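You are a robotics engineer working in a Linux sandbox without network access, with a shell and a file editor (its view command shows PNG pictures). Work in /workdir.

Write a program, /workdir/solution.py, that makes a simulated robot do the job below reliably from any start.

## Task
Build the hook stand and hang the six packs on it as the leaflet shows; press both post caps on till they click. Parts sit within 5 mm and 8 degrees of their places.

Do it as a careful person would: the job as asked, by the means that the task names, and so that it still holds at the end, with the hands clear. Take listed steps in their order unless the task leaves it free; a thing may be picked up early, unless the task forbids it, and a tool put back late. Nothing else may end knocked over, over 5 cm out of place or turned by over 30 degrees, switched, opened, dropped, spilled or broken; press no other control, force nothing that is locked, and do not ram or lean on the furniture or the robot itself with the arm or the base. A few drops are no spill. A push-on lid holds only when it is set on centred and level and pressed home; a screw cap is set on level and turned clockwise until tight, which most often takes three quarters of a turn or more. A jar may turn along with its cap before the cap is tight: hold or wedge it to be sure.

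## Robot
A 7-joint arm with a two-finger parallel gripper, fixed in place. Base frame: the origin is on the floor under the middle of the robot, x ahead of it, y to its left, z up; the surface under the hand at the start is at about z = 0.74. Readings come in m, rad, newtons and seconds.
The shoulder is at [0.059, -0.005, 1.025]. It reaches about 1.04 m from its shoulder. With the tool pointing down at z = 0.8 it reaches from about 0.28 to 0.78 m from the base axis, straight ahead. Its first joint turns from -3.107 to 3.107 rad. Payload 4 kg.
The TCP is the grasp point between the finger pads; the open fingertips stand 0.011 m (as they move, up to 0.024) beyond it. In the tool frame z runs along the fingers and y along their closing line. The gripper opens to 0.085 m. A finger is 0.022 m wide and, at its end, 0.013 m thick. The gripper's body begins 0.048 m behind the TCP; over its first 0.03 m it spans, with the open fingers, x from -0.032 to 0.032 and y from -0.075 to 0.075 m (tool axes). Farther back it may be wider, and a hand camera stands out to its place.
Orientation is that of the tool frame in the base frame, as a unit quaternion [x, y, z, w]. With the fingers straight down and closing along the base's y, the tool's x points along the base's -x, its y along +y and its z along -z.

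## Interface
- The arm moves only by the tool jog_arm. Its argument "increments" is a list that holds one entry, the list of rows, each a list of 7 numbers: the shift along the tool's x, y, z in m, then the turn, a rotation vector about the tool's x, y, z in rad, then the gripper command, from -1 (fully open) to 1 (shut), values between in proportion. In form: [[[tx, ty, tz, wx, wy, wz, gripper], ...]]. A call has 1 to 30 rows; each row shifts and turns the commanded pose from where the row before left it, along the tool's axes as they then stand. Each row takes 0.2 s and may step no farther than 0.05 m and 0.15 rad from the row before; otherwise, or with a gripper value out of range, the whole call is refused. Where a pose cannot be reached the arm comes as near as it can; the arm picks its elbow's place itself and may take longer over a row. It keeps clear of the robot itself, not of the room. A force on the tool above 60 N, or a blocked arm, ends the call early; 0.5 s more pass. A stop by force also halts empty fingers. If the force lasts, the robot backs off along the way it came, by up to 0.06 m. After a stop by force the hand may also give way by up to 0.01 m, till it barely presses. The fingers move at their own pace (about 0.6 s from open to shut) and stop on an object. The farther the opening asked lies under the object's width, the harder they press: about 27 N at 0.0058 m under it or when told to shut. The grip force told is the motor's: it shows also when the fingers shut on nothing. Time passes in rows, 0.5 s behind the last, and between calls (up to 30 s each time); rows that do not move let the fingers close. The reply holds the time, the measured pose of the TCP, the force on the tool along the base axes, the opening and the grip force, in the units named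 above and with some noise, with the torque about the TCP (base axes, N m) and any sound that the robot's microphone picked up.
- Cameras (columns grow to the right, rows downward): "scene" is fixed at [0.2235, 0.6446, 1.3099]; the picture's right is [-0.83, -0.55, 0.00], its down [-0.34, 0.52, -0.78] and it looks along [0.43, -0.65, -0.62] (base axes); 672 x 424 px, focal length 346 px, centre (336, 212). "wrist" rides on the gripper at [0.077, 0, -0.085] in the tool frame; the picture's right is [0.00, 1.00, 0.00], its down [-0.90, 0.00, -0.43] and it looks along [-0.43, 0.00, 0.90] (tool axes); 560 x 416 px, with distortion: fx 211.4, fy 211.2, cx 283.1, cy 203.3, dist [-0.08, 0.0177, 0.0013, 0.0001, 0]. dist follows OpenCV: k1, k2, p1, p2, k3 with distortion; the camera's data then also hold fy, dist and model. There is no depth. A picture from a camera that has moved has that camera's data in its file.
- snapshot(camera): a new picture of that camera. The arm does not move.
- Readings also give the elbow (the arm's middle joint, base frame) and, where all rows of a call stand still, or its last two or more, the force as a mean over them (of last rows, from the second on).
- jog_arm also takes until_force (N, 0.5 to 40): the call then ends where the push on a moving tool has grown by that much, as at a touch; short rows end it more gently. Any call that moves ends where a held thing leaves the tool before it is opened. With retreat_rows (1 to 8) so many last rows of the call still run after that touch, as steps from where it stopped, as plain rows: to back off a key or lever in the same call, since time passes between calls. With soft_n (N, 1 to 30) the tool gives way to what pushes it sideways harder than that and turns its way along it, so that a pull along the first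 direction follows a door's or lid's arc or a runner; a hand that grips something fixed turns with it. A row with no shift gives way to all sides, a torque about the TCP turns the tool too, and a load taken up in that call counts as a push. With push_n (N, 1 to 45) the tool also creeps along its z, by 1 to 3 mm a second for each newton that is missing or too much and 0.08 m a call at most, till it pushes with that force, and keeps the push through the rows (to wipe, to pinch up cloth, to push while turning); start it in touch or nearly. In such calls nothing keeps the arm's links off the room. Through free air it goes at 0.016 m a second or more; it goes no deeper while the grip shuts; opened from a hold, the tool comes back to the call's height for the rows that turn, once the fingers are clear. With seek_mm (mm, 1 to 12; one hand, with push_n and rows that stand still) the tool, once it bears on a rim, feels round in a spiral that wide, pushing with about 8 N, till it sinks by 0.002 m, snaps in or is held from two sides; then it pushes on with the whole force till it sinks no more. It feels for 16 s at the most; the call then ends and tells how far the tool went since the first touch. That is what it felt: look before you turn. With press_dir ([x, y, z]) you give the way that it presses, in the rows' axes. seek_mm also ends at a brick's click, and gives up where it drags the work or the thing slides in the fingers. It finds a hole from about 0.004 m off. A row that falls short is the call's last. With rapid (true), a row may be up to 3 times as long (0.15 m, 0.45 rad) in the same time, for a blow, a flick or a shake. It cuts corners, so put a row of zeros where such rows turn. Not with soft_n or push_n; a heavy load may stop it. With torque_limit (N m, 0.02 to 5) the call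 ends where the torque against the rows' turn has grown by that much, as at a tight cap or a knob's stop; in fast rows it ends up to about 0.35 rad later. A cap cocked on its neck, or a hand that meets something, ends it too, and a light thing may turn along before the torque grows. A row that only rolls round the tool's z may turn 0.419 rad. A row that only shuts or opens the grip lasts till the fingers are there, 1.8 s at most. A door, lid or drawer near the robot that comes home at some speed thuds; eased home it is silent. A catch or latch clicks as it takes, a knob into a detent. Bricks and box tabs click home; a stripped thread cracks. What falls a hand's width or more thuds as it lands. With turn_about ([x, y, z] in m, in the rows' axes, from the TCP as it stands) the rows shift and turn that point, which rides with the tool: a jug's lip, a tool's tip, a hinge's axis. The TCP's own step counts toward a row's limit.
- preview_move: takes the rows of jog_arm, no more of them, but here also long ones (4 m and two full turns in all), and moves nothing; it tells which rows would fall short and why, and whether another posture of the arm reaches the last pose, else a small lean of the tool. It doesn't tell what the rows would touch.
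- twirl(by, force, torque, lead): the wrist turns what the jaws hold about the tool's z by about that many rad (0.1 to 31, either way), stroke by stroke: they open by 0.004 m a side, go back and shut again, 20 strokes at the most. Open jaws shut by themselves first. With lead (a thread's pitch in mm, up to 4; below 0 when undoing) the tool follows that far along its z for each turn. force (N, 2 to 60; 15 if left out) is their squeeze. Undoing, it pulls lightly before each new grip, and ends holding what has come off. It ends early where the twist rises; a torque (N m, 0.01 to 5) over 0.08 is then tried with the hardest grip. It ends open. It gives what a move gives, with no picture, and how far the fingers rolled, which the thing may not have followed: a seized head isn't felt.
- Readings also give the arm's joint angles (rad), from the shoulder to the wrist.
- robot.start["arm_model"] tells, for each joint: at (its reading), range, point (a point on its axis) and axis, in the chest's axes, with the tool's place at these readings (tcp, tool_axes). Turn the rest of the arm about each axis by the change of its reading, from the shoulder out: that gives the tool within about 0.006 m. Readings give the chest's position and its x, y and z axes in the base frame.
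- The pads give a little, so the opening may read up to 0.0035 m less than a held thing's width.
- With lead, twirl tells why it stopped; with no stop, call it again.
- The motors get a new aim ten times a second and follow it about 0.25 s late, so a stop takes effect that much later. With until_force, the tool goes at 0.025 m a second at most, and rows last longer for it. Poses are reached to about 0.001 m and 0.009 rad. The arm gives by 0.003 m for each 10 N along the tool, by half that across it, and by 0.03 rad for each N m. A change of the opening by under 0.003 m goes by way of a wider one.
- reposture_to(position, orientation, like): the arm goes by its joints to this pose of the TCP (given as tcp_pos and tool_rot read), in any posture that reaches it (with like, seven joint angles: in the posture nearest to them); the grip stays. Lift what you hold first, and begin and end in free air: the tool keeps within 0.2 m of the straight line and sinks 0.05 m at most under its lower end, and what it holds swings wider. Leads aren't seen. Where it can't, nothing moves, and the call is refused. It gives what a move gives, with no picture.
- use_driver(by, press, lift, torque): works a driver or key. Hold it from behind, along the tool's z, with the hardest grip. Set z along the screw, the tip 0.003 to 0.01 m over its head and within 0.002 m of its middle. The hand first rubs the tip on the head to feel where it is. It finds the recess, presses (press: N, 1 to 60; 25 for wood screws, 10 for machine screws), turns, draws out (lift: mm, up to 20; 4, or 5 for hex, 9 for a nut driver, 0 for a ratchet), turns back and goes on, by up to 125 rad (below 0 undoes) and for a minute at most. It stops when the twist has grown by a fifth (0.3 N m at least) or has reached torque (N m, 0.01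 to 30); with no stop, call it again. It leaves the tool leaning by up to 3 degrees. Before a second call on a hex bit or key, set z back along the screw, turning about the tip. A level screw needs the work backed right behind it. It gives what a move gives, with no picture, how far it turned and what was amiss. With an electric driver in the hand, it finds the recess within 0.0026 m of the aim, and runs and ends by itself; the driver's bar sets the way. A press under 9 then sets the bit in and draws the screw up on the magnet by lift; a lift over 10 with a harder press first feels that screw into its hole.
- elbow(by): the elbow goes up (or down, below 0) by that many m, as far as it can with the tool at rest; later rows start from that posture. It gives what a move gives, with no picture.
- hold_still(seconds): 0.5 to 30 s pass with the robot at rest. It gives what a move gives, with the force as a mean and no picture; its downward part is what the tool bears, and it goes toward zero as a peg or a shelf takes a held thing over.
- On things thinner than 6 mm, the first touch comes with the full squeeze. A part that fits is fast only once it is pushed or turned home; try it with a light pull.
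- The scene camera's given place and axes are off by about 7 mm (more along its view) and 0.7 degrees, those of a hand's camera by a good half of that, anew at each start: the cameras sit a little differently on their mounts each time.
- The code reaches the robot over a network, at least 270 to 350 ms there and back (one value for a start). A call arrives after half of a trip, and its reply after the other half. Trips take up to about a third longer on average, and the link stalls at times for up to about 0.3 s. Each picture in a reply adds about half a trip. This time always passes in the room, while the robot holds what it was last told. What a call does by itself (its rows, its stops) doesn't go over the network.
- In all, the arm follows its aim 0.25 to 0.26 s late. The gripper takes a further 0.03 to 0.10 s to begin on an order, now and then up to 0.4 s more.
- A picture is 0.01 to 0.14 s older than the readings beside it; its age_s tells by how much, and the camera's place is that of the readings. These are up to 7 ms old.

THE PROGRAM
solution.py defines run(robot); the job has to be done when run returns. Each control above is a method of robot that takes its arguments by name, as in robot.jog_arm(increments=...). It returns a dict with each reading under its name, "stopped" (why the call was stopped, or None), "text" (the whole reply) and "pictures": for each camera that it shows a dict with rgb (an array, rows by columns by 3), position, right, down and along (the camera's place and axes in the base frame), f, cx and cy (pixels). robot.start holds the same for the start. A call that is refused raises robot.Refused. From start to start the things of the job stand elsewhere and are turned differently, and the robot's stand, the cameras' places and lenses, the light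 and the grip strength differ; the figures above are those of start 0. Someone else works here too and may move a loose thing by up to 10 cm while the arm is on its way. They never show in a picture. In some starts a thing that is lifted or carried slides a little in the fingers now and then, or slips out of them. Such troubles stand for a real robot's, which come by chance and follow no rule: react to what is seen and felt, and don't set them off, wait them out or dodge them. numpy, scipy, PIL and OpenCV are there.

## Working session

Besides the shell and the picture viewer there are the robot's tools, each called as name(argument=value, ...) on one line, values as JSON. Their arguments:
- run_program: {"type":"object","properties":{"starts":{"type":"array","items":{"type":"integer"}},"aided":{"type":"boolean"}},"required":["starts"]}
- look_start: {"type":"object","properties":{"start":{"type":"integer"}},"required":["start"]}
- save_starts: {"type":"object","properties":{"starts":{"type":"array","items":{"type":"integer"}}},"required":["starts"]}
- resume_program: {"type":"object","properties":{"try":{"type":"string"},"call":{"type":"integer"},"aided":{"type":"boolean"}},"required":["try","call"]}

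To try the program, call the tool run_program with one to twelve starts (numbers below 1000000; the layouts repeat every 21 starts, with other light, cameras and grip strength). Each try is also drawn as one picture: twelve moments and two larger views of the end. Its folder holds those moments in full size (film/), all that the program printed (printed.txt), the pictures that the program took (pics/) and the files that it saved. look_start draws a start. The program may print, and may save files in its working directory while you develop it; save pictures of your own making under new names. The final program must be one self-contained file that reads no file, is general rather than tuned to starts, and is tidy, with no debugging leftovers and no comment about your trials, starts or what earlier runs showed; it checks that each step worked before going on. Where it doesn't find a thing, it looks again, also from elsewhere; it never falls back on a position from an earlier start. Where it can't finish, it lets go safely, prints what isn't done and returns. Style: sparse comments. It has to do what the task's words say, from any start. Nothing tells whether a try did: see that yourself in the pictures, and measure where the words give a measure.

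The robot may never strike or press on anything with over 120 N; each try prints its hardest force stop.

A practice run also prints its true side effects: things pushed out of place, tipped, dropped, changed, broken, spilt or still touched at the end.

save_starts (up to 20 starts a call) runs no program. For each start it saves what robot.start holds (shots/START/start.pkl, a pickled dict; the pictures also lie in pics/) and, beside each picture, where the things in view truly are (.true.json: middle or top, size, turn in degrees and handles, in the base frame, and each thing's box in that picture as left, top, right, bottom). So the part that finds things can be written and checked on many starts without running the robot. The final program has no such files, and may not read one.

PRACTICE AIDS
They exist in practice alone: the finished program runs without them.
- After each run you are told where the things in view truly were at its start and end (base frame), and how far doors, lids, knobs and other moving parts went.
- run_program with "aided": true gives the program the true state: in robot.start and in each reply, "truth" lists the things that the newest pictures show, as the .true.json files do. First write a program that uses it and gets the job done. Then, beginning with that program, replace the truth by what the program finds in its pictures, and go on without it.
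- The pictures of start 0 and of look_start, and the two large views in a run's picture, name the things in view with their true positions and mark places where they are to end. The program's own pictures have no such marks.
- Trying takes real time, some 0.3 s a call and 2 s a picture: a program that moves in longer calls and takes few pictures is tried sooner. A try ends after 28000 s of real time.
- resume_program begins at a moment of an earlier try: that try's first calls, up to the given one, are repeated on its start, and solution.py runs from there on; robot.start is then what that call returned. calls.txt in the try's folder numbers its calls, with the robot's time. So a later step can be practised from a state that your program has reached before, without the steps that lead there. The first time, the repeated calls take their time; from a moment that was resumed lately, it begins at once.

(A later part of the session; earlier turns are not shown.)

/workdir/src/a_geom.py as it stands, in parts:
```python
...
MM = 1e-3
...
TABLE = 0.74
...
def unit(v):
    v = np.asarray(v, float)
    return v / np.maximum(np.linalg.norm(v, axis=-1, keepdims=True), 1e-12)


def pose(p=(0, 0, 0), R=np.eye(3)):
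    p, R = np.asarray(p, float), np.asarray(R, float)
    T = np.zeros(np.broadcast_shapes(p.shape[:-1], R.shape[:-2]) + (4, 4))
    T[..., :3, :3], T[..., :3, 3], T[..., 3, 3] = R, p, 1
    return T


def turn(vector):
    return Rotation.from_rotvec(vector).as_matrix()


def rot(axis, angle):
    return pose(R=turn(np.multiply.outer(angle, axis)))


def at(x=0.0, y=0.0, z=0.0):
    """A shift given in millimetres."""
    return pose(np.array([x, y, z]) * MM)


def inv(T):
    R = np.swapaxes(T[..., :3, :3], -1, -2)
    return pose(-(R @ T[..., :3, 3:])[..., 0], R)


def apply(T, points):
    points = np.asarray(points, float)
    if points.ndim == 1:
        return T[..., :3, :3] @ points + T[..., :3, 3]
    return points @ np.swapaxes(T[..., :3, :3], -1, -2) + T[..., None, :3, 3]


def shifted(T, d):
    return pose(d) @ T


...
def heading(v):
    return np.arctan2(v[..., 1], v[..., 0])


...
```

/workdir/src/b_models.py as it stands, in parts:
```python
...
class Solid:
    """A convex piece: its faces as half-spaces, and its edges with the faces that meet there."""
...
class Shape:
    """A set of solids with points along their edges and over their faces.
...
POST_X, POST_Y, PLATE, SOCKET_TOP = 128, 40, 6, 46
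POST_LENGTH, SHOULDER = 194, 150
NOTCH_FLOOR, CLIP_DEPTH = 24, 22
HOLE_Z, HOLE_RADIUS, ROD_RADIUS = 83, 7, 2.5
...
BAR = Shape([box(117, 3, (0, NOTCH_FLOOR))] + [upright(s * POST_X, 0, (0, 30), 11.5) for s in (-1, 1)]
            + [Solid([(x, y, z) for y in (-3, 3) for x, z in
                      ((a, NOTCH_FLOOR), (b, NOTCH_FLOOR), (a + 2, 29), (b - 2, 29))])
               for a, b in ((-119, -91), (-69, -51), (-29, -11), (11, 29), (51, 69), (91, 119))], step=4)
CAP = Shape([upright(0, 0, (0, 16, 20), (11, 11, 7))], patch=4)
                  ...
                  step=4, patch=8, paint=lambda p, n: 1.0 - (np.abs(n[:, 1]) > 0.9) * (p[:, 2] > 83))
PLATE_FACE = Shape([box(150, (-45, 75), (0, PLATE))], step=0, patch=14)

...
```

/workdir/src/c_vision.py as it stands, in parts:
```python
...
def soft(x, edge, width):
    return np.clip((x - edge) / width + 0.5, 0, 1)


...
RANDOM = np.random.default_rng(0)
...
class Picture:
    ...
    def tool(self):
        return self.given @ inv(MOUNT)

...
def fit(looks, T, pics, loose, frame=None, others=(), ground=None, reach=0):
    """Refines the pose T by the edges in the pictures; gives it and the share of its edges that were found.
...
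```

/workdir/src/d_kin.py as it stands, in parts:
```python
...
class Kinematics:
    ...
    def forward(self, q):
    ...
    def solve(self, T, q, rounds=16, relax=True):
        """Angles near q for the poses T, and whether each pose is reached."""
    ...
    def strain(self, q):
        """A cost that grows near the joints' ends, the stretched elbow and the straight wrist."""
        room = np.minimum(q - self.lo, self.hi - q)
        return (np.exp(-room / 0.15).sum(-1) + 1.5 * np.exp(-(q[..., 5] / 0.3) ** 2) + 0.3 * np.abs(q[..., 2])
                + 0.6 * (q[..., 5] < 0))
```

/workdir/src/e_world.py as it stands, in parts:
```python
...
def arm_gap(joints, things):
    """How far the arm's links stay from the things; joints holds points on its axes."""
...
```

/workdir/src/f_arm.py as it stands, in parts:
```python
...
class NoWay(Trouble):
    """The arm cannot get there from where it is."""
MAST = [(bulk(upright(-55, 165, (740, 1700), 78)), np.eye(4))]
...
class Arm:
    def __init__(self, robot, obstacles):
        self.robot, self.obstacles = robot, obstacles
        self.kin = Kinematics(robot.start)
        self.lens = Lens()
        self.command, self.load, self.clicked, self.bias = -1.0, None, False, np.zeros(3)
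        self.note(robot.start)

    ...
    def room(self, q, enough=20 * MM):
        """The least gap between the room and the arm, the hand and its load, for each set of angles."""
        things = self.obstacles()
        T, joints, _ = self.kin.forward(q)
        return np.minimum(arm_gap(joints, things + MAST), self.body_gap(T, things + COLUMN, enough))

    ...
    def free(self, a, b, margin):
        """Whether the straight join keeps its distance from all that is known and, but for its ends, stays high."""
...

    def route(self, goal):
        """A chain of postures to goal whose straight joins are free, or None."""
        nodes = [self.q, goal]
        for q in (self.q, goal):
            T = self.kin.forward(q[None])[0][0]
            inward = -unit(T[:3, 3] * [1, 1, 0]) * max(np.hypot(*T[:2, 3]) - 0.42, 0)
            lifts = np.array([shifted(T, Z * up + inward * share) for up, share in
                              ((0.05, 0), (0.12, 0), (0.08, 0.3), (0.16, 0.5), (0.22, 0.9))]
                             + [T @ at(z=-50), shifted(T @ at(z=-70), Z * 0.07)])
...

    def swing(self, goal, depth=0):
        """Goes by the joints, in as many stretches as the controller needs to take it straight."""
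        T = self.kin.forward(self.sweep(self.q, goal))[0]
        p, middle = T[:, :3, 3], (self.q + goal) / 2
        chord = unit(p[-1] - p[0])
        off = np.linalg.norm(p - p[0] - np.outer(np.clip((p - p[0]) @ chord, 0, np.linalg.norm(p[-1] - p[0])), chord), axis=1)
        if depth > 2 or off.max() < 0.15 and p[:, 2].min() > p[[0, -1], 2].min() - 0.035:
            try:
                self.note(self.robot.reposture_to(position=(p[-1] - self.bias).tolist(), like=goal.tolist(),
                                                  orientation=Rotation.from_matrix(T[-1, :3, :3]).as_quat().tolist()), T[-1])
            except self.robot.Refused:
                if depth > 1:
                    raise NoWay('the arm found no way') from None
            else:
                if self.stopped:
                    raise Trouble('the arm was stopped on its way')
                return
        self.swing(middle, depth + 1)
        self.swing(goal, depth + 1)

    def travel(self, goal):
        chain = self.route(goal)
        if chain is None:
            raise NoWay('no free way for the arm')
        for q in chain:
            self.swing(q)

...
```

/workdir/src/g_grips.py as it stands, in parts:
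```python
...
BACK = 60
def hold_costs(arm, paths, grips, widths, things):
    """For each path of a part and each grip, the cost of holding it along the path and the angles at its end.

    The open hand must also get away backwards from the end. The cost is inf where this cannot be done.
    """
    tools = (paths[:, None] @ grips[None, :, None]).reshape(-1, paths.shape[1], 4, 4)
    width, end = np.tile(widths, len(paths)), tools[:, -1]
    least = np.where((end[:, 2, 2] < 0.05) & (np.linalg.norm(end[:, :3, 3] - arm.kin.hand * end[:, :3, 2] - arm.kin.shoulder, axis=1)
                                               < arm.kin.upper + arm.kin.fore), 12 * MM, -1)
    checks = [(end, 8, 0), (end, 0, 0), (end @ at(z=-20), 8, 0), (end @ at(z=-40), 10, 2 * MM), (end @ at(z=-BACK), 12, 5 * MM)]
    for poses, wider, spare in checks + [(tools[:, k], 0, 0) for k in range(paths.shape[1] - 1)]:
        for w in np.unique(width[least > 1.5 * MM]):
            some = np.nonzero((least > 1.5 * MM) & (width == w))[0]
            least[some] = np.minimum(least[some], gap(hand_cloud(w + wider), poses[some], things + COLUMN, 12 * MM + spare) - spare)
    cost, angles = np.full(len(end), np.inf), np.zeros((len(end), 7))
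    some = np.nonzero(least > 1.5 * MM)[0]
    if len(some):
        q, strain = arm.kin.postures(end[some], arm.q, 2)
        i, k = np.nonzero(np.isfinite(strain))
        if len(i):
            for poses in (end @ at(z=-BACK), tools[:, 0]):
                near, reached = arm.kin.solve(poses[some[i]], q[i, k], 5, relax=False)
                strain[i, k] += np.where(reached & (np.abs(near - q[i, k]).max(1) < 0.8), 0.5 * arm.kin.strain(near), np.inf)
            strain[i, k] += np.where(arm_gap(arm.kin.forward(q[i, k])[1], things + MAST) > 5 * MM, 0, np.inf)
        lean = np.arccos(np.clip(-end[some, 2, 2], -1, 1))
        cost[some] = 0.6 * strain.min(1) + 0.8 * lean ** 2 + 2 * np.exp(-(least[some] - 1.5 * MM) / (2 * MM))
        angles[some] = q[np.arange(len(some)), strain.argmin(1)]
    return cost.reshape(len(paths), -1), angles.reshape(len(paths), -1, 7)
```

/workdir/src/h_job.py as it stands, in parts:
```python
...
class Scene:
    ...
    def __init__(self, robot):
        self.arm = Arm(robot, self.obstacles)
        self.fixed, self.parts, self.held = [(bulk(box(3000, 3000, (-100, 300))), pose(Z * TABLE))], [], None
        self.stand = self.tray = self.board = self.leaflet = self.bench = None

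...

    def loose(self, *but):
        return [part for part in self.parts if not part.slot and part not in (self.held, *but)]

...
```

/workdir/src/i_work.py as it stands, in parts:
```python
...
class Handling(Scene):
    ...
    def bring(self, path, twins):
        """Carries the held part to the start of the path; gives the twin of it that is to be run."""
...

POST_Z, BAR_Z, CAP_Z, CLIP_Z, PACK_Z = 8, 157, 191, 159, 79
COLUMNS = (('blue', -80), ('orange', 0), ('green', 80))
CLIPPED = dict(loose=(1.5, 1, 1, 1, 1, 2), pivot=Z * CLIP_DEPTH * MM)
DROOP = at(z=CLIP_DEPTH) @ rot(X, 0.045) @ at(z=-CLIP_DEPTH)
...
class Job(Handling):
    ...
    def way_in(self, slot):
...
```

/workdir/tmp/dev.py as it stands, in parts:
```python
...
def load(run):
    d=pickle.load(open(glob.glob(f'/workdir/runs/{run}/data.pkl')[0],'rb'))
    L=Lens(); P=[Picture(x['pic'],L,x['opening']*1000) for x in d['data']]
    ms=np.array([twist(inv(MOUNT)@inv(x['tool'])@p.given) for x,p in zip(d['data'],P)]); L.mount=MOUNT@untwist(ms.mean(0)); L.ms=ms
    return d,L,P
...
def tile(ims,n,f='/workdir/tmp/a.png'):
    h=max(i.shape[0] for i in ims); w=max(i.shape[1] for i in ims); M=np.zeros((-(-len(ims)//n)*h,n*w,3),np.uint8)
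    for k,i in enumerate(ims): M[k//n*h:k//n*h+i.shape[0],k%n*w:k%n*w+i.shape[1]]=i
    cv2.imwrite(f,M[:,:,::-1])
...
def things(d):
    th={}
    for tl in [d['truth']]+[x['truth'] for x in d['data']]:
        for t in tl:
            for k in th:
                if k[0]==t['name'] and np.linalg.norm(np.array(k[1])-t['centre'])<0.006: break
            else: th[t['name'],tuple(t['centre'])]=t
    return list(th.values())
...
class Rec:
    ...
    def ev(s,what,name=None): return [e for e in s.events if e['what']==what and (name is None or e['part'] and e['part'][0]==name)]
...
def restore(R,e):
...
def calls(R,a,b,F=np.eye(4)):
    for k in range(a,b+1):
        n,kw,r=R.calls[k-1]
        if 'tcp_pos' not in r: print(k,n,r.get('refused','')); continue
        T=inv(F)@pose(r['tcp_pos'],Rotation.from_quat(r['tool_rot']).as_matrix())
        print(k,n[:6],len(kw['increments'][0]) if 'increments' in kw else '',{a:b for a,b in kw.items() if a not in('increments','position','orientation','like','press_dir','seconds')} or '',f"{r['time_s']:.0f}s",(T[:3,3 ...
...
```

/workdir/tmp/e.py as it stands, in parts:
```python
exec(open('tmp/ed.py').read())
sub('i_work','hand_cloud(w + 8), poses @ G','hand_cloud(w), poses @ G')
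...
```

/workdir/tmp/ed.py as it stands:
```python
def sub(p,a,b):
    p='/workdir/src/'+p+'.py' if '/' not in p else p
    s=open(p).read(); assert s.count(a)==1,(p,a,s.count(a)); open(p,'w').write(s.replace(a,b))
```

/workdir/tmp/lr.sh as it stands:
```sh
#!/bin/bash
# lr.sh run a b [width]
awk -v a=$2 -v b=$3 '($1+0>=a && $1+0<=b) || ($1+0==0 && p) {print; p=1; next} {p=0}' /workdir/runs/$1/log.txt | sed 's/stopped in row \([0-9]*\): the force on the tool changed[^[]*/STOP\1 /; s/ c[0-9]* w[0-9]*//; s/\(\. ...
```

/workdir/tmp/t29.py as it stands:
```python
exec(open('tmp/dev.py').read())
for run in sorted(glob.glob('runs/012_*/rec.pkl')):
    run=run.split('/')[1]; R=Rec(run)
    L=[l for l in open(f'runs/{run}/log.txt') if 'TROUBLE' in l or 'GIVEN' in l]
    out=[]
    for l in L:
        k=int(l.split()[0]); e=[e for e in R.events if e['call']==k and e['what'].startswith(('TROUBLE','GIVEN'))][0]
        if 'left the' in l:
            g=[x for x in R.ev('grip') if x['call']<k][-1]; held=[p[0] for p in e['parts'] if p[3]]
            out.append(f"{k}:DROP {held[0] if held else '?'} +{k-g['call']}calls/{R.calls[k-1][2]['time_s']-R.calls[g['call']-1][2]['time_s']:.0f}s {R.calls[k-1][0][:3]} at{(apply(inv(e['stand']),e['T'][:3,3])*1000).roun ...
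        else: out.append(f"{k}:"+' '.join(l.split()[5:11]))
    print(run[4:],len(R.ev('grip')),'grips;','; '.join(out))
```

```bash
cd /workdir; cp -r src tmp/src_bak5; export OMP_NUM_THREADS=1; python - <<'E'
exec(open('tmp/ed.py').read())
s=open('src/f_arm.py').read()
a=s.index("    def route(self, goal):"); b=s.index("    def swing(self, goal, depth=0):")
s=s[:a]+'''    def lifts(self, q):
        """Postures over and behind the one given, and one high in the open."""
        T = self.kin.forward(q[None])[0][0]
        inward = -unit(T[:3, 3] * [1, 1, 0]) * max(np.hypot(*T[:2, 3]) - 0.42, 0)
        poses = np.array([shifted(T, Z * up + inward * share) for up, share in
                          ((0.05, 0), (0.12, 0), (0.2, 0), (0.08, 0.3), (0.16, 0.5), (0.22, 0.9))]
                         + [T @ at(z=-50), shifted(T @ at(z=-70), Z * 0.07)])
        near, reached = self.kin.solve(poses, np.tile(q, (len(poses), 1)), 10, relax=False)
        return [*near[reached & (np.abs(near - q).max(1) < 1.3)], np.array([heading(T[:3, 3]), 0.1, 0, 1.55, 0, 1.15, q[6]])]

    def escape(self, q):
        """Postures that work their way from q up into the open, found by trial."""
        chain = [q]
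        for _ in range(8):
            T, x = self.kin.forward(chain[-1][None])[0][0], RANDOM.normal(size=(40, 6)) * np.repeat([0.03, 0.15], 3)
            near, reached = self.kin.solve(pose(T[:3, 3] + x[:, :3] + 0.02 * Z, turn(x[:, 3:]) @ T[:3, :3]),
                                           chain[-1] + RANDOM.normal(size=(40, 7)) * 0.1, 10, relax=False)
            worth = np.where(reached, 3 * self.room(near, 0.05) + x[:, 2] - 0.03 * self.kin.strain(near), -np.inf)
            chain += itertools.islice((near[k] for k in np.argsort(-worth)[:10] if self.free(chain[-1], near[k], 4 * MM)), 1)
        return chain[1:]

    def link(self, nodes, margin):
        """The shortest chain of free joins from the first of the postures to the second, or None."""
        nodes = np.array(nodes)
        nodes = nodes[(self.room(nodes) > 3 * MM) | (np.arange(len(nodes)) < 2)]
        cost, checked = np.abs(nodes[:, None] - nodes) @ [1, 1, 0.5, 1, 0.3, 0.4, 0.1], set()
        if self.load:
            s = np.array([0.1, 0.3, 0.5, 0.7, 0.9])[:, None, None, None]
            T = self.kin.forward((nodes[:, None] * s + nodes * (1 - s)).reshape(-1, 7))[0]
            cost *= 1 + self.hazard(apply(T @ self.load[1], self.load[0].centre)).reshape(-1, *cost.shape).mean(0)
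        cost += 0.7
        while True:
            far, before = csgraph.dijkstra(cost, indices=1, return_predecessors=True)
            if not np.isfinite(far[0]):
                return None
            chain = [0]
            while chain[-1] != 1:
                chain.append(before[chain[-1]])
            for a, b in zip(chain, chain[1:]):
                if (a, b) not in checked and not self.free(nodes[a], nodes[b], margin):
                    cost[a, b] = cost[b, a] = np.inf
                    break
                checked.add((a, b))
            else:
                return nodes[chain[1:]]

    def route(self, goal):
        nodes = [self.q, goal, *self.lifts(self.q), *self.lifts(goal)]
        for margin, trials in ((25, 0), (10, 0), (10, 1), (4, 1)):
            for q in (self.q, goal) * trials:
                nodes += self.escape(q)
            chain = self.link(nodes, margin * MM)
            if chain is not None:
                return chain
        raise NoWay('no free way for the arm')

'''+s[b:]
open('src/f_arm.py','w').write(s)
sub('f_arm',"""        chain = self.route(goal)
        if chain is None:
            raise NoWay('no free way for the arm')
        for q in chain:
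""","""        for q in self.route(goal):
""")
sub('f_arm',"""    def __init__(self, robot, obstacles):
        self.robot, self.obstacles = robot, obstacles
""","""    def __init__(self, robot, obstacles, hazard):
        self.robot, self.obstacles, self.hazard = robot, obstacles, hazard
""")
sub('h_job',"Arm(robot, self.obstacles)","Arm(robot, self.obstacles, self.hazard)")
sub('h_job',"""    def loose(self, *but):
""","""    def hazard(self, points):
        \"\"\"How ill a part would land from each of the points: off the bench's edge, or in the stand.\"\"\"
        over_stand = (np.abs(apply(inv(self.stand), points)[:, :2]) < (0.15, 0.07)).all(1)
        return 6 * soft(-apply(inv(self.tray), points)[:, 0], 0.165, 0.08) + 1.5 * over_stand

    def loose(self, *but):
""")
E
cat > tmp/t44.py <<'E'
exec(open('tmp/dev.py').read())
for run,call in (('012_start109',527),('012_start109',687),('012_start122',846),('012_start108',692)):
    R=Rec(run); e=[e for e in R.events if e['call']==call][0]; j=restore(R,e); arm=j.arm
    slot=next(s for s in j.slots if not s.part)
    goals=[]
    arm.travel=lambda g: goals.append(g)
    print(run,call,slot.step,j.held and j.held.kind.name,'room',arm.room(arm.q[None])*1000,arm.T[:3,3],arm.T[:3,2],arm.q)
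    try: j.bring(j.way_in(slot),slot.kind.twins)
    except Trouble as t: print(t); continue
    g=goals[0]; t=time.time(); print('  goal room',arm.room(g[None])*1000,g)
    try: c=arm.route(g); print('  ',arm.kin.forward(c)[0][:,:3,3].round(2).tolist())
    except Trouble as x: print('  ',x)
    print('  ',time.time()-t)
E
python tmp/t44.py
```

```text
012_start109 527 the rear green pack green room [20.] [0.367 0.233 0.857] [-0.125  0.407 -0.905] [ 0.36   0.468  0.082  2.1   -0.752  0.735 -0.958]
  goal room [20.] [ 1.328  0.626  1.676  2.429 -1.305  0.742 -1.902]
   [[0.37, 0.23, 0.98], [0.43, 0.07, 0.99], [0.41, 0.07, 0.94], [0.43, 0.04, 0.9]]
   3.9351282119750977
012_start109 687 the front blue pack blue room [20.] [0.54  0.513 0.822] [ 0.013 -0.011 -1.   ] [ 0.822  1.192 -0.017  0.534  0.033  1.412  2.192]
  goal room [3.521] [1.579 1.424 0.252 2.467 1.769 1.411 2.377]
   [[0.5, 0.46, 1.02], [0.42, 0.25, 1.03], [0.42, 0.2, 0.86]]
   4.105418920516968
012_start122 846 the rear green pack green room [20.] [0.373 0.311 0.852] [-0.479  0.135 -0.867] [ 0.524  0.777 -0.005  1.501 -0.382  1.265 -0.613]
  goal room [-1.696] [ 1.567  0.705 -0.035  1.493  0.385  1.356  0.602]
   [[0.37, 0.31, 1.05], [0.18, 0.43, 1.07], [0.16, 0.42, 0.89]]
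   2.6566202640533447
012_start108 692 the front green pack green room [4.183] [0.284 0.552 0.819] [ 0.129 -0.097 -0.987] [ 1.243  0.927 -0.038  1.155  0.202  1.122  0.763]
the part cannot be put there as it is held
```

```bash
cd /workdir; export OMP_NUM_THREADS=1; python - <<'E'
exec(open('tmp/ed.py').read())
sub('b_models',"""POST_LENGTH, SHOULDER = 194, 150
""","""POST_Z, BAR_Z, CAP_Z, CLIP_Z, PACK_Z = 8, 157, 191, 159, 79
POST_LENGTH, SHOULDER = 194, 150
""")
sub('i_work',"""POST_Z, BAR_Z, CAP_Z, CLIP_Z, PACK_Z = 8, 157, 191, 159, 79
""","")
sub('b_models',"""PLATE_FACE = Shape(""","""BAR_IN_PLACE = Shape([Solid(s.corners / MM + (0, POST_Y, BAR_Z)) for s in BAR.solids], step=4, patch=0)
CAPS_IN_PLACE = Shape([Solid(CAP.corners / MM + (x, POST_Y, CAP_Z)) for x in (-POST_X, POST_X)], patch=0)
PLATE_FACE = Shape(""")
sub('g_grips',"""            for poses in (end @ at(z=-BACK), tools[:, 0]):
                near, reached = arm.kin.solve(poses[some[i]], q[i, k], 5, relax=False)
                strain[i, k] += np.where(reached & (np.abs(near - q[i, k]).max(1) < 0.8), 0.5 * arm.kin.strain(near), np.inf)
            strain[i, k] += np.where(arm_gap(arm.kin.forward(q[i, k])[1], things + MAST) > 5 * MM, 0, np.inf)
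""","""            chain = [q[i, k]]
            for poses in (end @ at(z=-BACK), tools[:, 0]):
                near, reached = arm.kin.solve(poses[some[i]], q[i, k], 5, relax=False)
                strain[i, k] += np.where(reached & (np.abs(near - q[i, k]).max(1) < 0.8), 0.5 * arm.kin.strain(near), np.inf)
                chain.append(near)
            room = arm_gap(arm.kin.forward(np.concatenate(chain))[1], things + MAST).reshape(3, -1).min(0)
            strain[i, k] += np.where(room > 6 * MM, 0, np.inf)
""")
E
cat > tmp/t45.py <<'E'
exec(open('tmp/dev.py').read())
CROWN=[(BAR_IN_PLACE,'dark'),(CAPS_IN_PLACE,'red')]
for run in ('012_start106','012_start110','012_start115','012_start123','012_start109'):
    R=Rec(run); top=None; out={'placed':[],'in hand':[]}
    for e in R.events:
        if e['what'] not in out or sum(p[2] is not None for p in e['parts'] if p[0]=='cap')<2: continue
        j=restore(R,e); pics=R.before(e['call'],2 if e['what']=='placed' else 1)
        if np.linalg.norm(pics[-1].T[:2,3]-j.stand[:2,3])>.25: continue
        if top is None: top=np.eye(4)
        others=j.things(*[p for p in j.parts if p.kind.name in('post','bar','cap')])
        if j.arm.load: others+=[(j.arm.load[0],pics[0].tool@j.arm.load[1])]
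        T0=j.stand@top
        T,share=fit(CROWN,T0,pics,(1.5,.1,.1,.7,.05,.5),T0@at(0,POST_Y,27),others)
        c=apply(T,np.array([0,40,172])*MM); t=[t for t in pics[-1].truth if t['name']=='notched bar']
        if share>.5 and e['what']=='placed': top=inv(j.stand)@T
        if t:
            d=(c-t[0]['centre'])@j.stand[:3,:3]*1000
            out[e['what']].append(f"{e['part'][0][:2]} {share:.2f} y{apply(inv(j.stand),c)[1]*1000:.1f} e{d[0]:.1f},{d[1]:.1f}")
    print(run)
    for k,v in out.items(): print('  ',k,' | '.join(v))
E
python tmp/t45.py
```

```text
012_start106
   placed ca 0.71 y39.5 e1.3,0.4 | ho 0.53 y39.8 e0.9,0.7 | ho 0.65 y39.1 e1.0,1.1 | ho 0.69 y39.3 e1.3,1.3 | bl 0.15 y39.5 e1.4,5.5 | bl 0.19 y39.0 e0.4,4.9 | bl 0.12 y39.3 e1.1,5.3 | bl 0.14 y39.1 e0.7,5.0 | bl 0.11 y39.4 e0.6,6.3 | bl 0.15 y38.9 e1.2,5.8 | bl 0.11 y39.8 e0.6,6.7 | bl 0.14 y38.7 e1.2,5.6 | bl 0.15 y38.2 e1.0,5.2 | or 0.19 y38.5 e1.0,5.4 | gr 0.13 y38.8 e1.0,5.7 | bl 0.08 y38.9 e1.1,5.8 | bl 0.16 y38.8 e-0.1,5.8 | bl 0.07 y39.1 e0.8,6.1 | bl 0.14 y38.9 e-0.2,5.8 | bl 0.07 y39.1 e0.7,6.0 | bl 0.15 y38.9 e0.0,5.8 | bl 0.07 y39.2 e1.2,6.1 | bl 0.16 y39.0 e0.1,6.0 | bl 0.07 y39.3 e0.9,6.2 | bl 0.15 y39.4 e-0.2,6.3 | bl 0.07 y39.1 e1.0,6.0 | bl 0.16 y38.9 e-0.1,5.9
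   in hand ho 0.65 y39.3 e1.3,0.2 | ho 0.66 y39.6 e1.1,0.6 | ho 0.73 y39.6 e1.5,0.6 | ho 0.70 y39.9 e0.7,0.8 | ho 0.50 y39.3 e1.1,1.2 | bl 0.00 y39.3 e1.3,1.3 | bl 0.00 y39.3 e1.3,1.3 | bl 0.00 y39.3 e1.1,5.3 | bl 0.00 y39.3 e1.0,6.3 | bl 0.00 y39.3 e1.0,6.3 | or 0.82 y39.3 e1.0,6.2 | gr 0.00 y39.3 e1.0,6.3 | bl 0.00 y39.3 e1.0,6.3 | bl 0.00 y39.3 e1.0,6.3 | bl 0.00 y39.3 e1.0,6.3 | bl 0.00 y39.3 e1.0,6.3 | bl 0.00 y39.3 e1.0,6.3 | bl 0.00 y39.3 e1.0,6.3
012_start110
   placed ca 0.70 y40.1 e0.0,0.1 | ho 0.67 y39.9 e0.8,0.6 | ho 0.59 y39.6 e-0.2,1.0 | ho 0.64 y39.6 e0.1,1.0 | bl 0.58 y38.8 e0.7,0.8 | or 0.56 y38.4 e0.6,0.5 | gr 0.54 y37.9 e-0.3,1.1 | bl 0.73 y37.8 e0.1,0.9 | bl 0.46 y37.6 e0.3,0.7 | bl 0.72 y36.8 e-0.0,1.3 | or 0.72 y35.7 e-0.3,0.7 | gr 0.50 y36.3 e0.1,1.3 | si 0.73 y35.3 e0.8,1.1 | si 0.63 y35.2 e0.8,0.9 | si 0.72 y35.1 e0.7,0.8 | si 0.59 y35.2 e1.0,1.0 | si 0.73 y35.1 e0.4,0.9 | si 0.61 y34.9 e0.7,0.7 | si 0.73 y34.9 e0.3,0.6 | si 0.59 y34.8 e0.5,0.6 | si 0.72 y35.0 e0.2,0.7 | si 0.58 y34.8 e0.3,0.6 | si 0.72 y35.0 e-0.0,0.8 | si 0.61 y34.7 e-0.0,0.5
   in hand ho 0.59 y40.8 e0.4,0.7 | ho 0.67 y39.8 e0.4,0.5 | ho 0.64 y39.9 e-0.1,1.2 | bl 0.00 y39.6 e0.1,1.0 | or 0.79 y38.6 e0.9,0.7 | gr 0.53 y38.4 e0.7,0.5 | gr 0.47 y38.4 e0.6,0.9 | bl 0.21 y37.9 e-0.3,1.1 | bl 0.34 y37.9 e-0.5,1.0 | bl 0.00 y37.8 e0.1,0.9 | or 0.00 y36.8 e-0.0,1.3 | or 0.00 y36.8 e-0.0,1.8 | gr 0.00 y35.7 e-0.3,0.7 | si 0.42 y35.4 e0.4,0.4 | si 0.41 y35.0 e-0.1,0.7 | si 0.37 y35.1 e0.7,1.5 | si 0.41 y34.9 e0.3,1.4 | si 0.36 y35.1 e1.1,0.8 | si 0.42 y34.9 e0.6,0.6
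012_start115
   placed ca 0.52 y40.2 e-0.8,-1.7 | ho 0.69 y40.2 e-1.0,-0.8 | ho 0.69 y39.6 e-0.6,-1.4 | ho 0.67 y39.8 e0.1,-1.2 | bl 0.51 y38.0 e-0.8,-1.0 | or 0.55 y37.1 e-0.6,-1.5 | gr 0.60 y37.3 e-0.5,-1.6 | bl 0.59 y37.0 e-1.6,-0.8 | bl 0.50 y37.3 e-2.4,-0.5 | bl 0.58 y36.3 e-1.3,-0.5 | bl 0.53 y36.2 e-1.9,-0.6 | bl 0.60 y36.2 e-1.2,-0.7 | bl 0.58 y36.3 e-1.9,-0.5 | bl 0.60 y36.0 e-1.2,-0.8 | bl 0.50 y36.4 e-2.2,-0.4 | bl 0.58 y36.3 e-1.2,-0.6 | bl 0.65 y36.2 e-1.9,-0.6
   in hand ho 0.65 y40.9 e-0.3,-1.1 | ho 0.69 y40.5 e-0.9,-0.5 | ho 0.56 y39.9 e-0.2,-1.0 | bl 0.00 y39.8 e0.1,-1.2 | bl 0.00 y39.8 e0.0,-1.2 | or 0.77 y38.0 e-0.7,-1.0 | or 0.51 y38.0 e-0.6,-0.6 | gr 0.37 y37.0 e-0.5,-1.6 | gr 0.37 y37.0 e-0.7,-1.9 | bl 0.00 y37.3 e-0.5,-1.6 | bl 0.00 y37.0 e-1.5,0.2 | bl 0.00 y36.2 e-1.9,-0.6 | bl 0.00 y36.3 e-1.9,-0.5 | bl 0.00 y36.0 e-1.2,-0.8
012_start123
   placed ca 0.69 y39.5 e1.4,-1.0 | ho 0.54 y39.5 e1.0,-1.0 | ho 0.60 y39.2 e0.8,-1.3 | ho 0.67 y38.9 e0.6,-1.6 | bl 0.60 y38.2 e0.9,-1.2 | or 0.45 y38.0 e1.1,-0.5 | or 0.63 y37.6 e0.5,-0.8 | or 0.45 y37.9 e1.1,-0.6 | gr 0.48 y37.9 e-0.0,-0.5 | gr 0.70 y37.7 e0.9,-0.8 | bl 0.53 y36.6 e0.2,-0.9 | bl 0.53 y36.2 e0.6,-1.3 | bl 0.56 y36.4 e0.2,-1.1 | bl 0.52 y36.1 e0.2,-1.4 | bl 0.58 y36.5 e0.0,-1.0 | bl 0.54 y36.0 e0.2,-1.5 | bl 0.60 y36.5 e0.4,-1.0 | bl 0.53 y35.8 e0.2,-1.7 | bl 0.58 y36.4 e0.3,-1.1 | bl 0.53 y36.0 e0.1,-1.5 | bl 0.61 y36.6 e0.2,-0.9 | bl 0.52 y35.9 e0.1,-1.6
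   in hand ho 0.52 y38.7 e1.4,-1.8 | ho 0.66 y39.6 e1.4,-0.9 | or 0.00 y39.2 e0.8,-1.3 | ho 0.55 y38.7 e1.0,-1.8 | bl 0.00 y38.9 e0.6,-1.6 | or 0.00 y38.2 e0.9,-1.2 | or 0.00 y37.6 e0.5,-0.8 | gr 0.00 y37.6 e0.5,-0.8 | bl 0.85 y37.6 e0.8,-0.9 | bl 0.00 y36.2 e0.6,-1.3 | bl 0.00 y36.1 e0.2,-1.4 | bl 0.00 y36.0 e0.2,-1.5 | bl 0.00 y35.8 e0.2,-1.7 | bl 0.00 y36.0 e0.1,-1.5
012_start109
   placed ca 0.55 y39.4 e-0.0,1.4 | ho 0.56 y39.8 e-0.3,1.8 | ho 0.60 y39.5 e-0.2,1.6 | ho 0.61 y39.5 e0.4,1.6 | bl 0.53 y38.8 e0.1,1.8 | or 0.33 y38.2 e0.3,1.3 | gr 0.55 y38.2 e0.3,1.2 | gr 0.57 y38.7 e-0.0,1.7 | gr 0.63 y38.4 e0.2,2.4 | bl 0.46 y37.2 e-0.2,1.8 | bl 0.49 y37.2 e0.3,1.8 | bl 0.49 y36.9 e-0.1,2.5 | bl 0.61 y36.3 e-0.2,1.9 | bl 0.61 y36.4 e-0.6,2.0 | bl 0.58 y36.4 e-0.2,2.0 | bl 0.60 y36.3 e-0.5,2.0 | bl 0.56 y36.6 e-0.6,2.3
   in hand ho 0.42 y38.8 e0.1,0.8 | ho 0.50 y39.0 e-0.6,1.0 | ho 0.43 y39.0 e-0.6,1.0 | bl 0.00 y39.5 e0.4,1.6 | or 0.71 y39.0 e0.3,2.1 | gr 0.00 y38.8 e0.1,1.8 | gr 0.45 y38.6 e0.3,1.6 | gr 0.47 y38.6 e0.1,1.6 | gr 0.00 y38.7 e-0.0,1.7 | bl 0.51 y38.4 e0.3,2.4 | bl 0.53 y38.7 e0.1,2.3 | bl 0.00 y38.4 e0.4,3.0 | bl 0.00 y36.3 e-0.2,1.9 | bl 0.00 y36.4 e-0.2,2.0 | bl 0.00 y36.3 e-0.6,2.1
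```

```bash
cd /workdir; export OMP_NUM_THREADS=1; cat > tmp/t46.py <<'E'
exec(open('tmp/dev.py').read())
R=Rec('012_start106'); S=R.ev('survey')[0]['stand']; last=None
for k in R.snaps:
    T=R.calls[k-1][2].get('truth') or []
    v=[(t['name'][:5],(apply(inv(S),np.array(t['centre']))*1000).round().astype(int).tolist(),t['tilt']) for t in T if t['name'] in('notched bar','hook stand base')]
    if len(v)==2 and v!=last and 300<k<700: print(k,v); last=v
E
python tmp/t46.py; grep -n -E 'stand|---' runs/012_start106/log.txt | sed -n 14,32p | cut -c1-120
```

```text
304 [('hook ', [0, -1, 22], 0), ('notch', [-1, 39, 171], 0)]
314 [('hook ', [0, -1, 22], 0), ('notch', [-1, 39, 171], 1)]
324 [('hook ', [0, -1, 22], 0), ('notch', [-1, 38, 171], 1)]
430 [('hook ', [0, -1, 22], 0), ('notch', [0, 34, 171], 3)]
458 [('hook ', [0, -1, 22], 0), ('notch', [-1, 38, 171], 1)]
470 [('hook ', [0, -1, 22], 0), ('notch', [0, 34, 171], 3)]
511 [('hook ', [0, -1, 22], 0), ('notch', [0, 33, 171], 3)]
88:275 661s c101 w18 stand 0.97 1.17 [-0.220 -1.022 0.000 -0.000 0.000 -0.846] 
91:289 688s c102 w18 --- a hook 
97:314 756s c116 w20 stand 0.91 0.31 [0.304 0.035 -0.000 -0.000 -0.001 0.067] 
100:329 784s c118 w20 --- a hook 
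114:380 910s c128 w23 stand 0.94 0.33 [0.272 -0.163 0.001 -0.000 -0.000 -0.425] 
117:396 940s c130 w23 --- the rear blue pack 
123:418 997s c139 w24 stand 0.95 0.21 [-0.180 -0.083 -0.002 -0.002 -0.002 -0.120] 
127:445 1057s c146 w25 --- the rear blue pack 
132:458 1086s c150 w26 stand 0.94 0.31 [0.138 -0.252 -0.006 -0.005 -0.002 0.143] 
136:485 1144s c158 w27 --- the rear blue pack 
141:499 1173s c162 w28 stand 0.93 0.21 [0.069 -0.132 -0.005 -0.004 -0.003 -0.553] 
145:525 1231s c168 w29 --- the rear blue pack 
150:537 1257s c172 w30 stand 0.94 0.31 [0.176 -0.247 -0.005 -0.004 -0.002 -0.087] 
154:562 1313s c179 w31 --- the rear blue pack 
159:574 1340s c183 w32 stand 0.94 0.18 [0.046 -0.167 -0.004 -0.003 -0.003 -0.097] 
162:590 1372s c186 w32 --- the rear orange pack 
169:613 1432s c196 w34 stand 0.86 1.25 [-0.030 1.205 -0.007 -0.004 -0.001 0.372] 
172:631 1472s c200 w35 --- the rear green pack 
179:655 1532s c210 w36 stand 0.94 0.07 [0.065 0.003 -0.003 -0.004 0.004 -0.352] 
```

```bash
cd /workdir; export OMP_NUM_THREADS=1; cat > tmp/t47.py <<'E'
exec(open('tmp/dev.py').read())
for run in ('106','110','115','123','109','112','119','105','108'):
    R=Rec('012_start'+run); S=R.ev('survey')[0]['stand']; last=None; out=[]
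    for k in R.snaps:
        T=R.calls[k-1][2].get('truth') or []
        b=[t for t in T if t['name']=='hook stand base']
        if not b: continue
        B=pose([*b[0]['centre'][:2],TABLE])@rot(Z,heading(S[:3,0]))
        g=lambda n:sorted([(*(apply(inv(B),np.array(t['centre']))*1000).round().astype(int).tolist(),t['tilt']) for t in T if t['name']==n])
        po,ba,ca=g('stand post'),g('notched bar'),g('post cap')
        if len(po)==2 and len(ba)==1 and abs(ba[0][2]-171)<4:
            v=(ba[0][1],ba[0][3],po[0][3],po[1][3])
            if v!=last: out.append(f"{k}:y{v[0]} t{v[1]}/{v[2]},{v[3]}"); last=v
            fin=po,ba,ca
    print(run,' '.join(out)); print('    ',fin)
    print('    ',[l.split('in ')[1].strip().split('] ')[1:] for l in open(f'runs/012_start{run}/log.txt') if ' in True' in l or ' in False' in l][:5])
E
python tmp/t47.py | cut -c1-330
```

```text
106 161:y40 t0/0,0 231:y40 t1/0,0 286:y40 t0/0,0 314:y40 t1/0,0 324:y39 t1/0,0 430:y35 t3/1,1 458:y39 t1/0,0 470:y35 t3/2,2 511:y34 t3/2,2
     ([(-128, 37, 105, 2), (128, 37, 105, 2)], [(0, 34, 172, 3)], [(-128, 33, 201, 2), (127, 33, 201, 2)])
     [['-0.57 [-1.8 -1.5 7.1', 'False'], ['-0.06 [0.100 0.200 -0.200', 'False'], ['-0.62 [-0.8 -0.1 5.5', 'False'], ['-0.87 [-1.1 -1.1 8.3', 'True'], ['-1.17 [-0.5 0.1 9.5', 'True']]
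110 152:y40 t1/0,0 269:y40 t0/0,0 303:y39 t1/0,0 380:y38 t2/0,0 418:y38 t2/1,0 477:y37 t2/1,0 560:y37 t2/1,1 573:y36 t3/1,1 663:y36 t3/2,1 738:y35 t3/2,1
     ([(-129, 37, 105, 2), (127, 38, 105, 1)], [(-1, 35, 172, 3)], [(-129, 34, 201, 2), (127, 35, 201, 1)])
     [['-1.27 [-0.6 -1.4 5.6', 'False'], ['-0.51 [-0.300 0.100 -0.400', 'False'], ['0.14 [0.200 0.900 0.500', 'False'], ['-0.99 [-0.7 -0.5 7.7', 'True'], ['-0.53 [-0.3 -0.8 13.5', 'True']]
115 151:y40 t1/0,0 256:y39 t0/0,0 360:y39 t1/0,0 418:y37 t2/1,1 579:y36 t2/1,1 609:y35 t3/2,1
     ([(-128, 37, 105, 2), (128, 38, 105, 1)], [(0, 35, 172, 3)], [(-129, 34, 201, 2), (128, 36, 201, 1)])
     [['-0.03 [-0.200 -0.400 0.100', 'False'], ['-0.45 [-0.600 0.800 0.900', 'False'], ['-0.34 [-0.500 -0.200 -0.800', 'False'], ['-1.20 [-0.6 -0.6 13.4', 'True'], ['-1.14 [-1.1 0.1 10.0', 'True']]
123 170:y40 t1/0,0 546:y40 t2/0,0 585:y39 t2/0,0 632:y38 t2/1,0 668:y38 t2/1,1 757:y37 t3/1,1
     ([(-129, 39, 105, 1), (128, 39, 105, 1)], [(0, 37, 172, 3)], [(-128, 37, 201, 1), (128, 37, 201, 1)])
     [['-2.21 [-0.4 0.1 6.4', 'False'], ['-1.18 [0.300 0.100 0.100', 'False'], ['-2.62 [-0.5 -0.9 7.1', 'False'], ['-1.57 [-1.0 -1.3 7.9', 'True'], ['-1.49 [0.1 0.1 9.1', 'True']]
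109 203:y40 t1/0,0 270:y39 t1/0,0 462:y38 t2/0,0 599:y38 t2/1,1 635:y37 t2/1,1 754:y36 t3/2,1 792:y35 t3/2,1
     ([(-128, 37, 105, 2), (128, 38, 105, 1)], [(0, 35, 172, 3)], [(-129, 34, 201, 2), (128, 35, 201, 1)])
     [['-0.34 [-0.6 -0.6 7.9', 'False'], ['-0.26 [-0.600 0.800 0.300', 'False'], ['-0.90 [-0.2 1.0 7.6', 'False'], ['-1.99 [-0.2 -0.5 7.1', 'True'], ['-0.56 [-0.8 0.0 8.5', 'True']]
112 159:y40 t0/0,0 300:y40 t1/0,0 337:y40 t2/0,0 393:y39 t2/0,0 406:y40 t2/0,0 445:y40 t1/0,0 458:y39 t2/0,0 751:y38 t2/0,0 789:y37 t3/1,1
     ([(-128, 39, 105, 1), (128, 39, 105, 1)], [(0, 37, 172, 3)], [(-128, 37, 201, 1), (128, 36, 201, 1)])
     [['-0.50 [0.600 -1.100 -0.100', 'False'], ['-0.16 [0.600 -1.100 0.200', 'False'], ['-1.45 [-0.500 -0.500 -0.300', 'False'], ['-0.82 [-1.5 0.7 9.8', 'True'], ['-1.11 [-0.6 1.3 11.3', 'True']]
119 161:y40 t0/0,0 199:y41 t0/0,0 238:y40 t0/0,0 275:y40 t1/0,0 503:y39 t1/0,0 568:y37 t3/1,1 594:y36 t3/1,1 630:y36 t3/1,2 657:y35 t3/2,2
     ([(-128, 38, 105, 2), (129, 38, 105, 2)], [(0, 35, 172, 3)], [(-128, 35, 201, 2), (128, 34, 201, 2)])
     [['-0.87 [-1.7 -0.2 4.9', 'False'], ['-1.09 [0.0 0.1 1.6', 'False'], ['-0.21 [-0.100 0.500 0.600', 'False'], ['-1.55 [0.7 0.7 5.5', 'True'], ['-2.30 [-0.9 -0.9 4.9', 'True']]
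105 153:y40 t0/0,0 296:y39 t1/0,0 390:y37 t2/1,1 562:y36 t3/2,1 633:y35 t3/2,1
     ([(-128, 37, 105, 2), (127, 38, 105, 1)], [(-1, 35, 172, 3)], [(-129, 34, 201, 2), (128, 36, 201, 1)])
     [['-0.01 [-0.300 0.200 0.800', 'False'], ['0.14 [0.300 -0.300 0.000', 'False'], ['0.04 [-0.400 0.900 0.600', 'False'], ['-0.37 [-0.4 1.0 8.6', 'True'], ['-0.49 [-1.9 0.7 11.5', 'True']]
108 209:y40 t0/0,0 243:y40 t1/0,0 404:y39 t1/0,0 432:y40 t1/0,0 445:y36 t2/1,1 588:y36 t3/1,1 627:y35 t3/2,2
     ([(-128, 38, 105, 2), (128, 37, 105, 2)], [(0, 35, 172, 3)], [(-128, 34, 201, 2), (128, 34, 201, 2)])
     [['-0.08 [-0.7 -1.7 7.2', 'False'], ['-0.78 [-1.5 -0.7 7.1', 'False'], ['-1.26 [0.0 -0.8 5.7', 'False'], ['-0.46 [-0.8 -2.0 6.6', 'True'], ['-0.87 [-0.3 -0.9 7.5', 'True']]
```

```bash
cd /workdir; export OMP_NUM_THREADS=1; cat runs/012_*/log.txt | awk '$5=="placed"{k=$6; if(k=="blue"||k=="green"||k=="orange")k="pack"; a[k]=a[k]" "$7} END{for(k in a)print k,a[k]}' | python -c "
import sys,numpy as np
for l in sys.stdin:
    k,*v=l.split(); v=np.sort(np.array(v,float)); print(k,len(v),v[:8],np.median(v))"; python tmp/t29.py | grep -o '[0-9]*:DROP[^;]*'; cat runs/012_*/log.txt | grep -c ' grip False'; cat runs/012_*/log.txt | grep -E 'seek|press|stuck' | cut -c1-130
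```

```text
cap 20 [0.67 0.69 0.71 0.79 0.83 0.83 0.84 0.84] 0.87
hook 30 [0.3  0.37 0.42 0.43 0.52 0.52 0.54 0.55] 0.615
pack 118 [0.   0.   0.17 0.31 0.37 0.38 0.39 0.41] 0.61
post 20 [0.38 0.41 0.42 0.42 0.43 0.44 0.44 0.45] 0.46499999999999997
sign 24 [0.68 0.68 0.69 0.69 0.69 0.69 0.71 0.71] 0.74
bar 10 [0.69 0.71 0.75 0.77 0.79 0.83 0.84 0.86] 0.81
143:DROP bar +2calls/6s rep at[178, 9, 279]
169:DROP bar +1calls/2s jog at[392, 25, 68]
661:DROP blue +2calls/9s rep at[-310, -37, 275]
679:DROP orange +28calls/80s rep at[48, -154, 187]
246:DROP hook +1calls/3s jog at[-46, -350, 83]
360:DROP hook +2calls/6s rep at[46, 266, 170]
533:DROP hook +1calls/3s jog at[-162, 201, 86]
889:DROP green +14calls/38s rep at[-12, 127, 387]
393:DROP hook +3calls/10s rep at[-107, -19, 268]
0
262 626s c100 w16 seek None 5.41 [7.0 3.4 7.1] False ol's z of: [5.411, -2.443] | the tool went since the first touch: [-0.006, -0
270 655s c101 w17 seek None 5.02 [1.4 -2.8 9.3] False [5.411, -2.443] | the tool went since the first touch: [-0.0048, 0.0017, -0.
730 1743s c246 w41 seek stopped in row 3: it sank and bears again, or is held from two sides; the commanded pose is now the measur
765 1824s c251 w43 seek stopped in row 3: it sank and bears again, or is held from two sides; the commanded pose is now the measur
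802 1904s c256 w44 seek stopped in row 3: it sank and bears again, or is held from two sides; the commanded pose is now the measur
839 1984s c261 w46 seek stopped in row 3: it sank and bears again, or is held from two sides; the commanded pose is now the measur
876 2064s c266 w47 seek stopped in row 3: it sank and bears again, or is held from two sides; the commanded pose is now the measur
911 2141s c271 w49 seek stopped in row 3: it sank and bears again, or is held from two sides; the commanded pose is now the measur
821 1991s c322 w48 seek stopped in row 3: it sank and bears again, or is held from two sides; the commanded pose is now the measur
831 2018s c323 w49 seek stopped in row 3: it sank and bears again, or is held from two sides; the commanded pose is now the measur
841 2039s c323 w49 seek stopped in row 3: it sank and bears again, or is held from two sides; the commanded pose is now the measur
878 2129s c328 w51 seek stopped in row 3: it sank and bears again, or is held from two sides; the commanded pose is now the measur
912 2210s c333 w53 seek stopped in row 3: it sank and bears again, or is held from two sides; the commanded pose is now the measur
946 2291s c338 w54 seek stopped in row 3: it sank and bears again, or is held from two sides; the commanded pose is now the measur
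984 2378s c342 w55 seek stopped in row 3: it sank and bears again, or is held from two sides; the commanded pose is now the measur
1021 2462s c347 w57 seek stopped in row 3: it sank and bears again, or is held from two sides; the commanded pose is now the measu
```

```bash
cd /workdir; tmp/lr.sh 012_start110 705 780 260; tmp/lr.sh 012_start112 800 850 230;  tmp/lr.sh 012_start112 360 400 150
```

```text
711 1702s inspect sign 0.80 0.81  <err -0.0,-0.3,0.1 t0/0>
711 1702s plan sign 0.17 7 False 27 0.09 
716 1711s pick sign 7 0.99 [0.3 1.1] [0.3 0.8 -0.0 12.8 -0.8 0.2]  <err 0.0,0.0,0.1 t1/0>
721 1719s grip None 4 3.90 36.70 [-0.7 0.0 -0.7] [0.4 0.7 -0.1 -9.4 -3.4 1.6] 
727 1730s in hand 0.91 [0.0 -0.0 0.0 -0.1 -0.5 -0.3] 0.95 [0.5 -0.1 0.6 -0.3 -15.4 -0.1]  <err -0.1,-1.3,-0.1 t0/0>
727 1730s stand 0.94 0.68 [0.1 -0.6 -0.0 -0.0 0.0 0.1] 
729 1734s in True [0.1 0.0 -21.9 0.7 -0.8 -1.0] 21.88 [-1.3 -0.4 1.0] False 
730 1743s !! jog_arm None stopped in row 3: it sank and bears again, or is held from two sides; the commanded pose is now the measured one 
730 1743s seek stopped in row 3: it sank and bears again, or is held from two sides; the commanded pose is now the measured one 0.78 [-0.5 0.1 -0.1] False on: [-0.0, 0.0, 1.0249] | chest axes: [[1.0, 0.0, 0.0], [0.0, 1.0, 0.0], [0.0, 0.0, 1.0]] | stopped in ro
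742 1766s placed sign 0.69 6.17 4.52 [0.3 -2.3 0.6 78.6 1.0 5.1]  <err 1.2,-1.2,-0.1 t4/3>
749 1781s placed sign 0.74 7.44 3.00 [0.4 -4.9 0.4 52.2 0.9 4.1]  <err 0.3,-0.3,-0.1 t3/3>
749 1781s --- the header sign 
749 1781s plan sign 0.37 7 False 23 0.18 
754 1793s pick sign 7 0.98 [0.2 1.6] [0.1 0.3 0.0 2.6 -0.5 1.1]  <err 0.4,-0.5,-0.1 t3/3>
758 1801s grip None 4 3.70 36.60 [2.4 -1.6 -0.2] [0.2 0.8 0.2 -8.6 5.2 1.9] 
762 1806s in hand 0.90 [-0.0 -0.0 0.0 -0.1 -0.8 -0.4] 0.96 [-0.3 -0.1 0.6 -0.3 -19.3 -0.0]  <err 0.7,-0.2,-0.6 t0/0>
762 1806s stand 0.94 0.87 [0.4 -0.7 0.0 -0.0 -0.0 0.0] 
764 1810s in True [-0.4 0.5 -21.7 -0.4 -1.5 3.3] 21.65 [-0.2 -0.7 0.6] False 
765 1824s !! jog_arm None stopped in row 3: it sank and bears again, or is held from two sides; the commanded pose is now the measured one 
765 1824s seek stopped in row 3: it sank and bears again, or is held from two sides; the commanded pose is now the measured one 0.65 [0.0 -1.6 0.5] False on: [-0.0, 0.0, 1.0249] | chest axes: [[1.0, 0.0, 0.0], [0.0, 1.0, 0.0], [0.0, 0.0, 1.0]] | stopped in row
777 1847s placed sign 0.68 7.48 6.41 [-0.6 -2.0 0.7 111.7 0.9 5.7]  <err 1.0,-1.6,-0.1 t6/5>
801 1948s inspect sign 0.83 0.80  <err -1.7,-0.4,-0.2 t0/0>
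801 1948s plan sign 0.18 7 False 27 0.12 
806 1956s pick sign 7 0.98 [0.1 2.5] [0.1 -0.1 -0.0 2.1 -0.8 -0.4]  <err -1.8,-0.6,-0.2 t0/0>
810 1963s grip None 4 4.20 27.10 [1.1 -0.4 1.1] [0.6 -0.1 -0.8 0.0 0.0 -3.9] 
816 1976s in hand 0.19 [-0.0 0.0 0.0 -1.0 -0.2 1.5] 0.67 [-0.3 0.2 0.8 0.5 -34.8 5.8]  <err -1.4,-0.7,4.3 t0/0>
816 1976s stand 0.93 0.72 [0.2 -0.5 -0.0 -0.0 -0.0 -0.6] 
820 1982s in True [1.7 0.7 -31.5 -2.9 -0.3 1.9] 31.53 [-0.2 0.1 0.0] False 
821 1991s !! jog_arm None stopped in row 3: it sank and bears again, or is held from two sides; the commanded pose is now the measured one 
821 1991s seek stopped in row 3: it sank and bears again, or is held from two sides; the commanded pose is now the measured one 3.83 [-0.5 0.8 0.2] False 0.0001, 0.0001, 1.0249] | chest axes: [[1.0, 0.0, 0.0], [0.0, 1.0, 0.0], [0.
826 1998s in hand 0.71 [0.0 0.0 0.0 0.0 -0.0 0.7] 0.75 [0.5 0.1 0.6 0.2 -14.1 0.3]  <err -1.3,-1.4,2.5 t0/0>
826 1998s stand 0.92 0.58 [0.1 -0.4 -0.0 0.0 -0.0 -0.5] 
830 2004s in True [1.1 0.1 -24.5 6.2 -0.8 -1.7] 24.48 [0.5 0.1 0.7] False 
831 2018s !! jog_arm None stopped in row 3: it sank and bears again, or is held from two sides; the commanded pose is now the measured one 
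831 2018s seek stopped in row 3: it sank and bears again, or is held from two sides; the commanded pose is now the measured one 9.08 [-1.7 0.5 1.6] False 0.0001, 0.0001, 1.0249] | chest axes: [[1.0, 0.0, 0.0], [0.0, 1.0, 0.0], [0.
836 2024s in hand 0.74 [0.0 0.0 0.0 0.0 -0.0 0.0] 0.76 [0.5 0.1 0.7 0.2 -12.6 -0.7]  <err -1.3,-0.5,2.4 t0/0>
836 2024s stand 0.93 0.48 [0.2 -0.3 -0.0 -0.0 -0.0 -0.2] 
840 2030s in True [0.9 0.4 -24.1 -4.9 9.5 -3.6] 24.07 [0.0 0.1 0.1] False 
841 2039s !! jog_arm None stopped in row 3: it sank and bears again, or is held from two sides; the commanded pose is now the measured one 
841 2039s seek stopped in row 3: it sank and bears again, or is held from two sides; the commanded pose is now the measured one 2.87 [-0.5 0.5 0.9] False 0.0001, 0.0001, 1.0249] | chest axes: [[1.0, 0.0, 0.0], [0.0, 1.0, 0.0], [0.
363 860s in hand 0.15 [-0.3 0.0 -0.2 -0.4 -6.4 -0.1] 0.66 [1.8 -0.0 2.4 0.2 -210.8 -0.3]  <err -2.3,0.4,13.4 t0/0>
363 860s stand 0.91 0.30 [0.0 -0.2 0.0 -0.0 -0.0 -0.7] 
368 869s thread STOP7 [-0.1 -61.0 2.1] [-0.6 -0.5 -0.5] 
374 880s in hand 0.63 [0.0 -0.0 0.0 0.1 0.2 -0.1] 0.64 [0.5 -0.0 -0.5 0.5 -2.0 -0.5]  <err -5.0,2.9,9.7 t0/12>
374 880s stand 0.88 0.32 [0.2 -0.0 -0.0 -0.0 -0.0 0.6] 
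378 888s thread STOP7 [1.3 -61.4 2.5] [-0.9 0.8 -1.4] 
383 894s in hand 0.64 [0.0 -0.0 -0.0 0.1 0.1 -0.1] 0.65 [0.5 -0.0 -0.5 0.5 -1.9 -0.4]  <err -5.3,3.0,9.8 t0/12>
383 894s stand 0.86 0.28 [0.0 -0.2 0.0 -0.0 -0.0 0.1] 
388 902s thread STOP7 [-0.3 -61.6 3.0] [-1.1 0.1 -0.1] 
393 909s in hand 0.65 [0.0 -0.0 0.0 0.1 -0.2 -0.1] 0.65 [0.5 -0.0 -0.5 0.4 -2.1 -0.4]  <err -4.8,3.0,9.7 t0/12>
393 909s stand 0.88 0.28 [0.1 -0.1 -0.0 -0.0 -0.0 0.6] 
397 916s thread STOP7 [-0.5 -61.5 2.2] [-0.2 0.0 -1.0] 
399 920s TROUBLE the part does not go in None 
```

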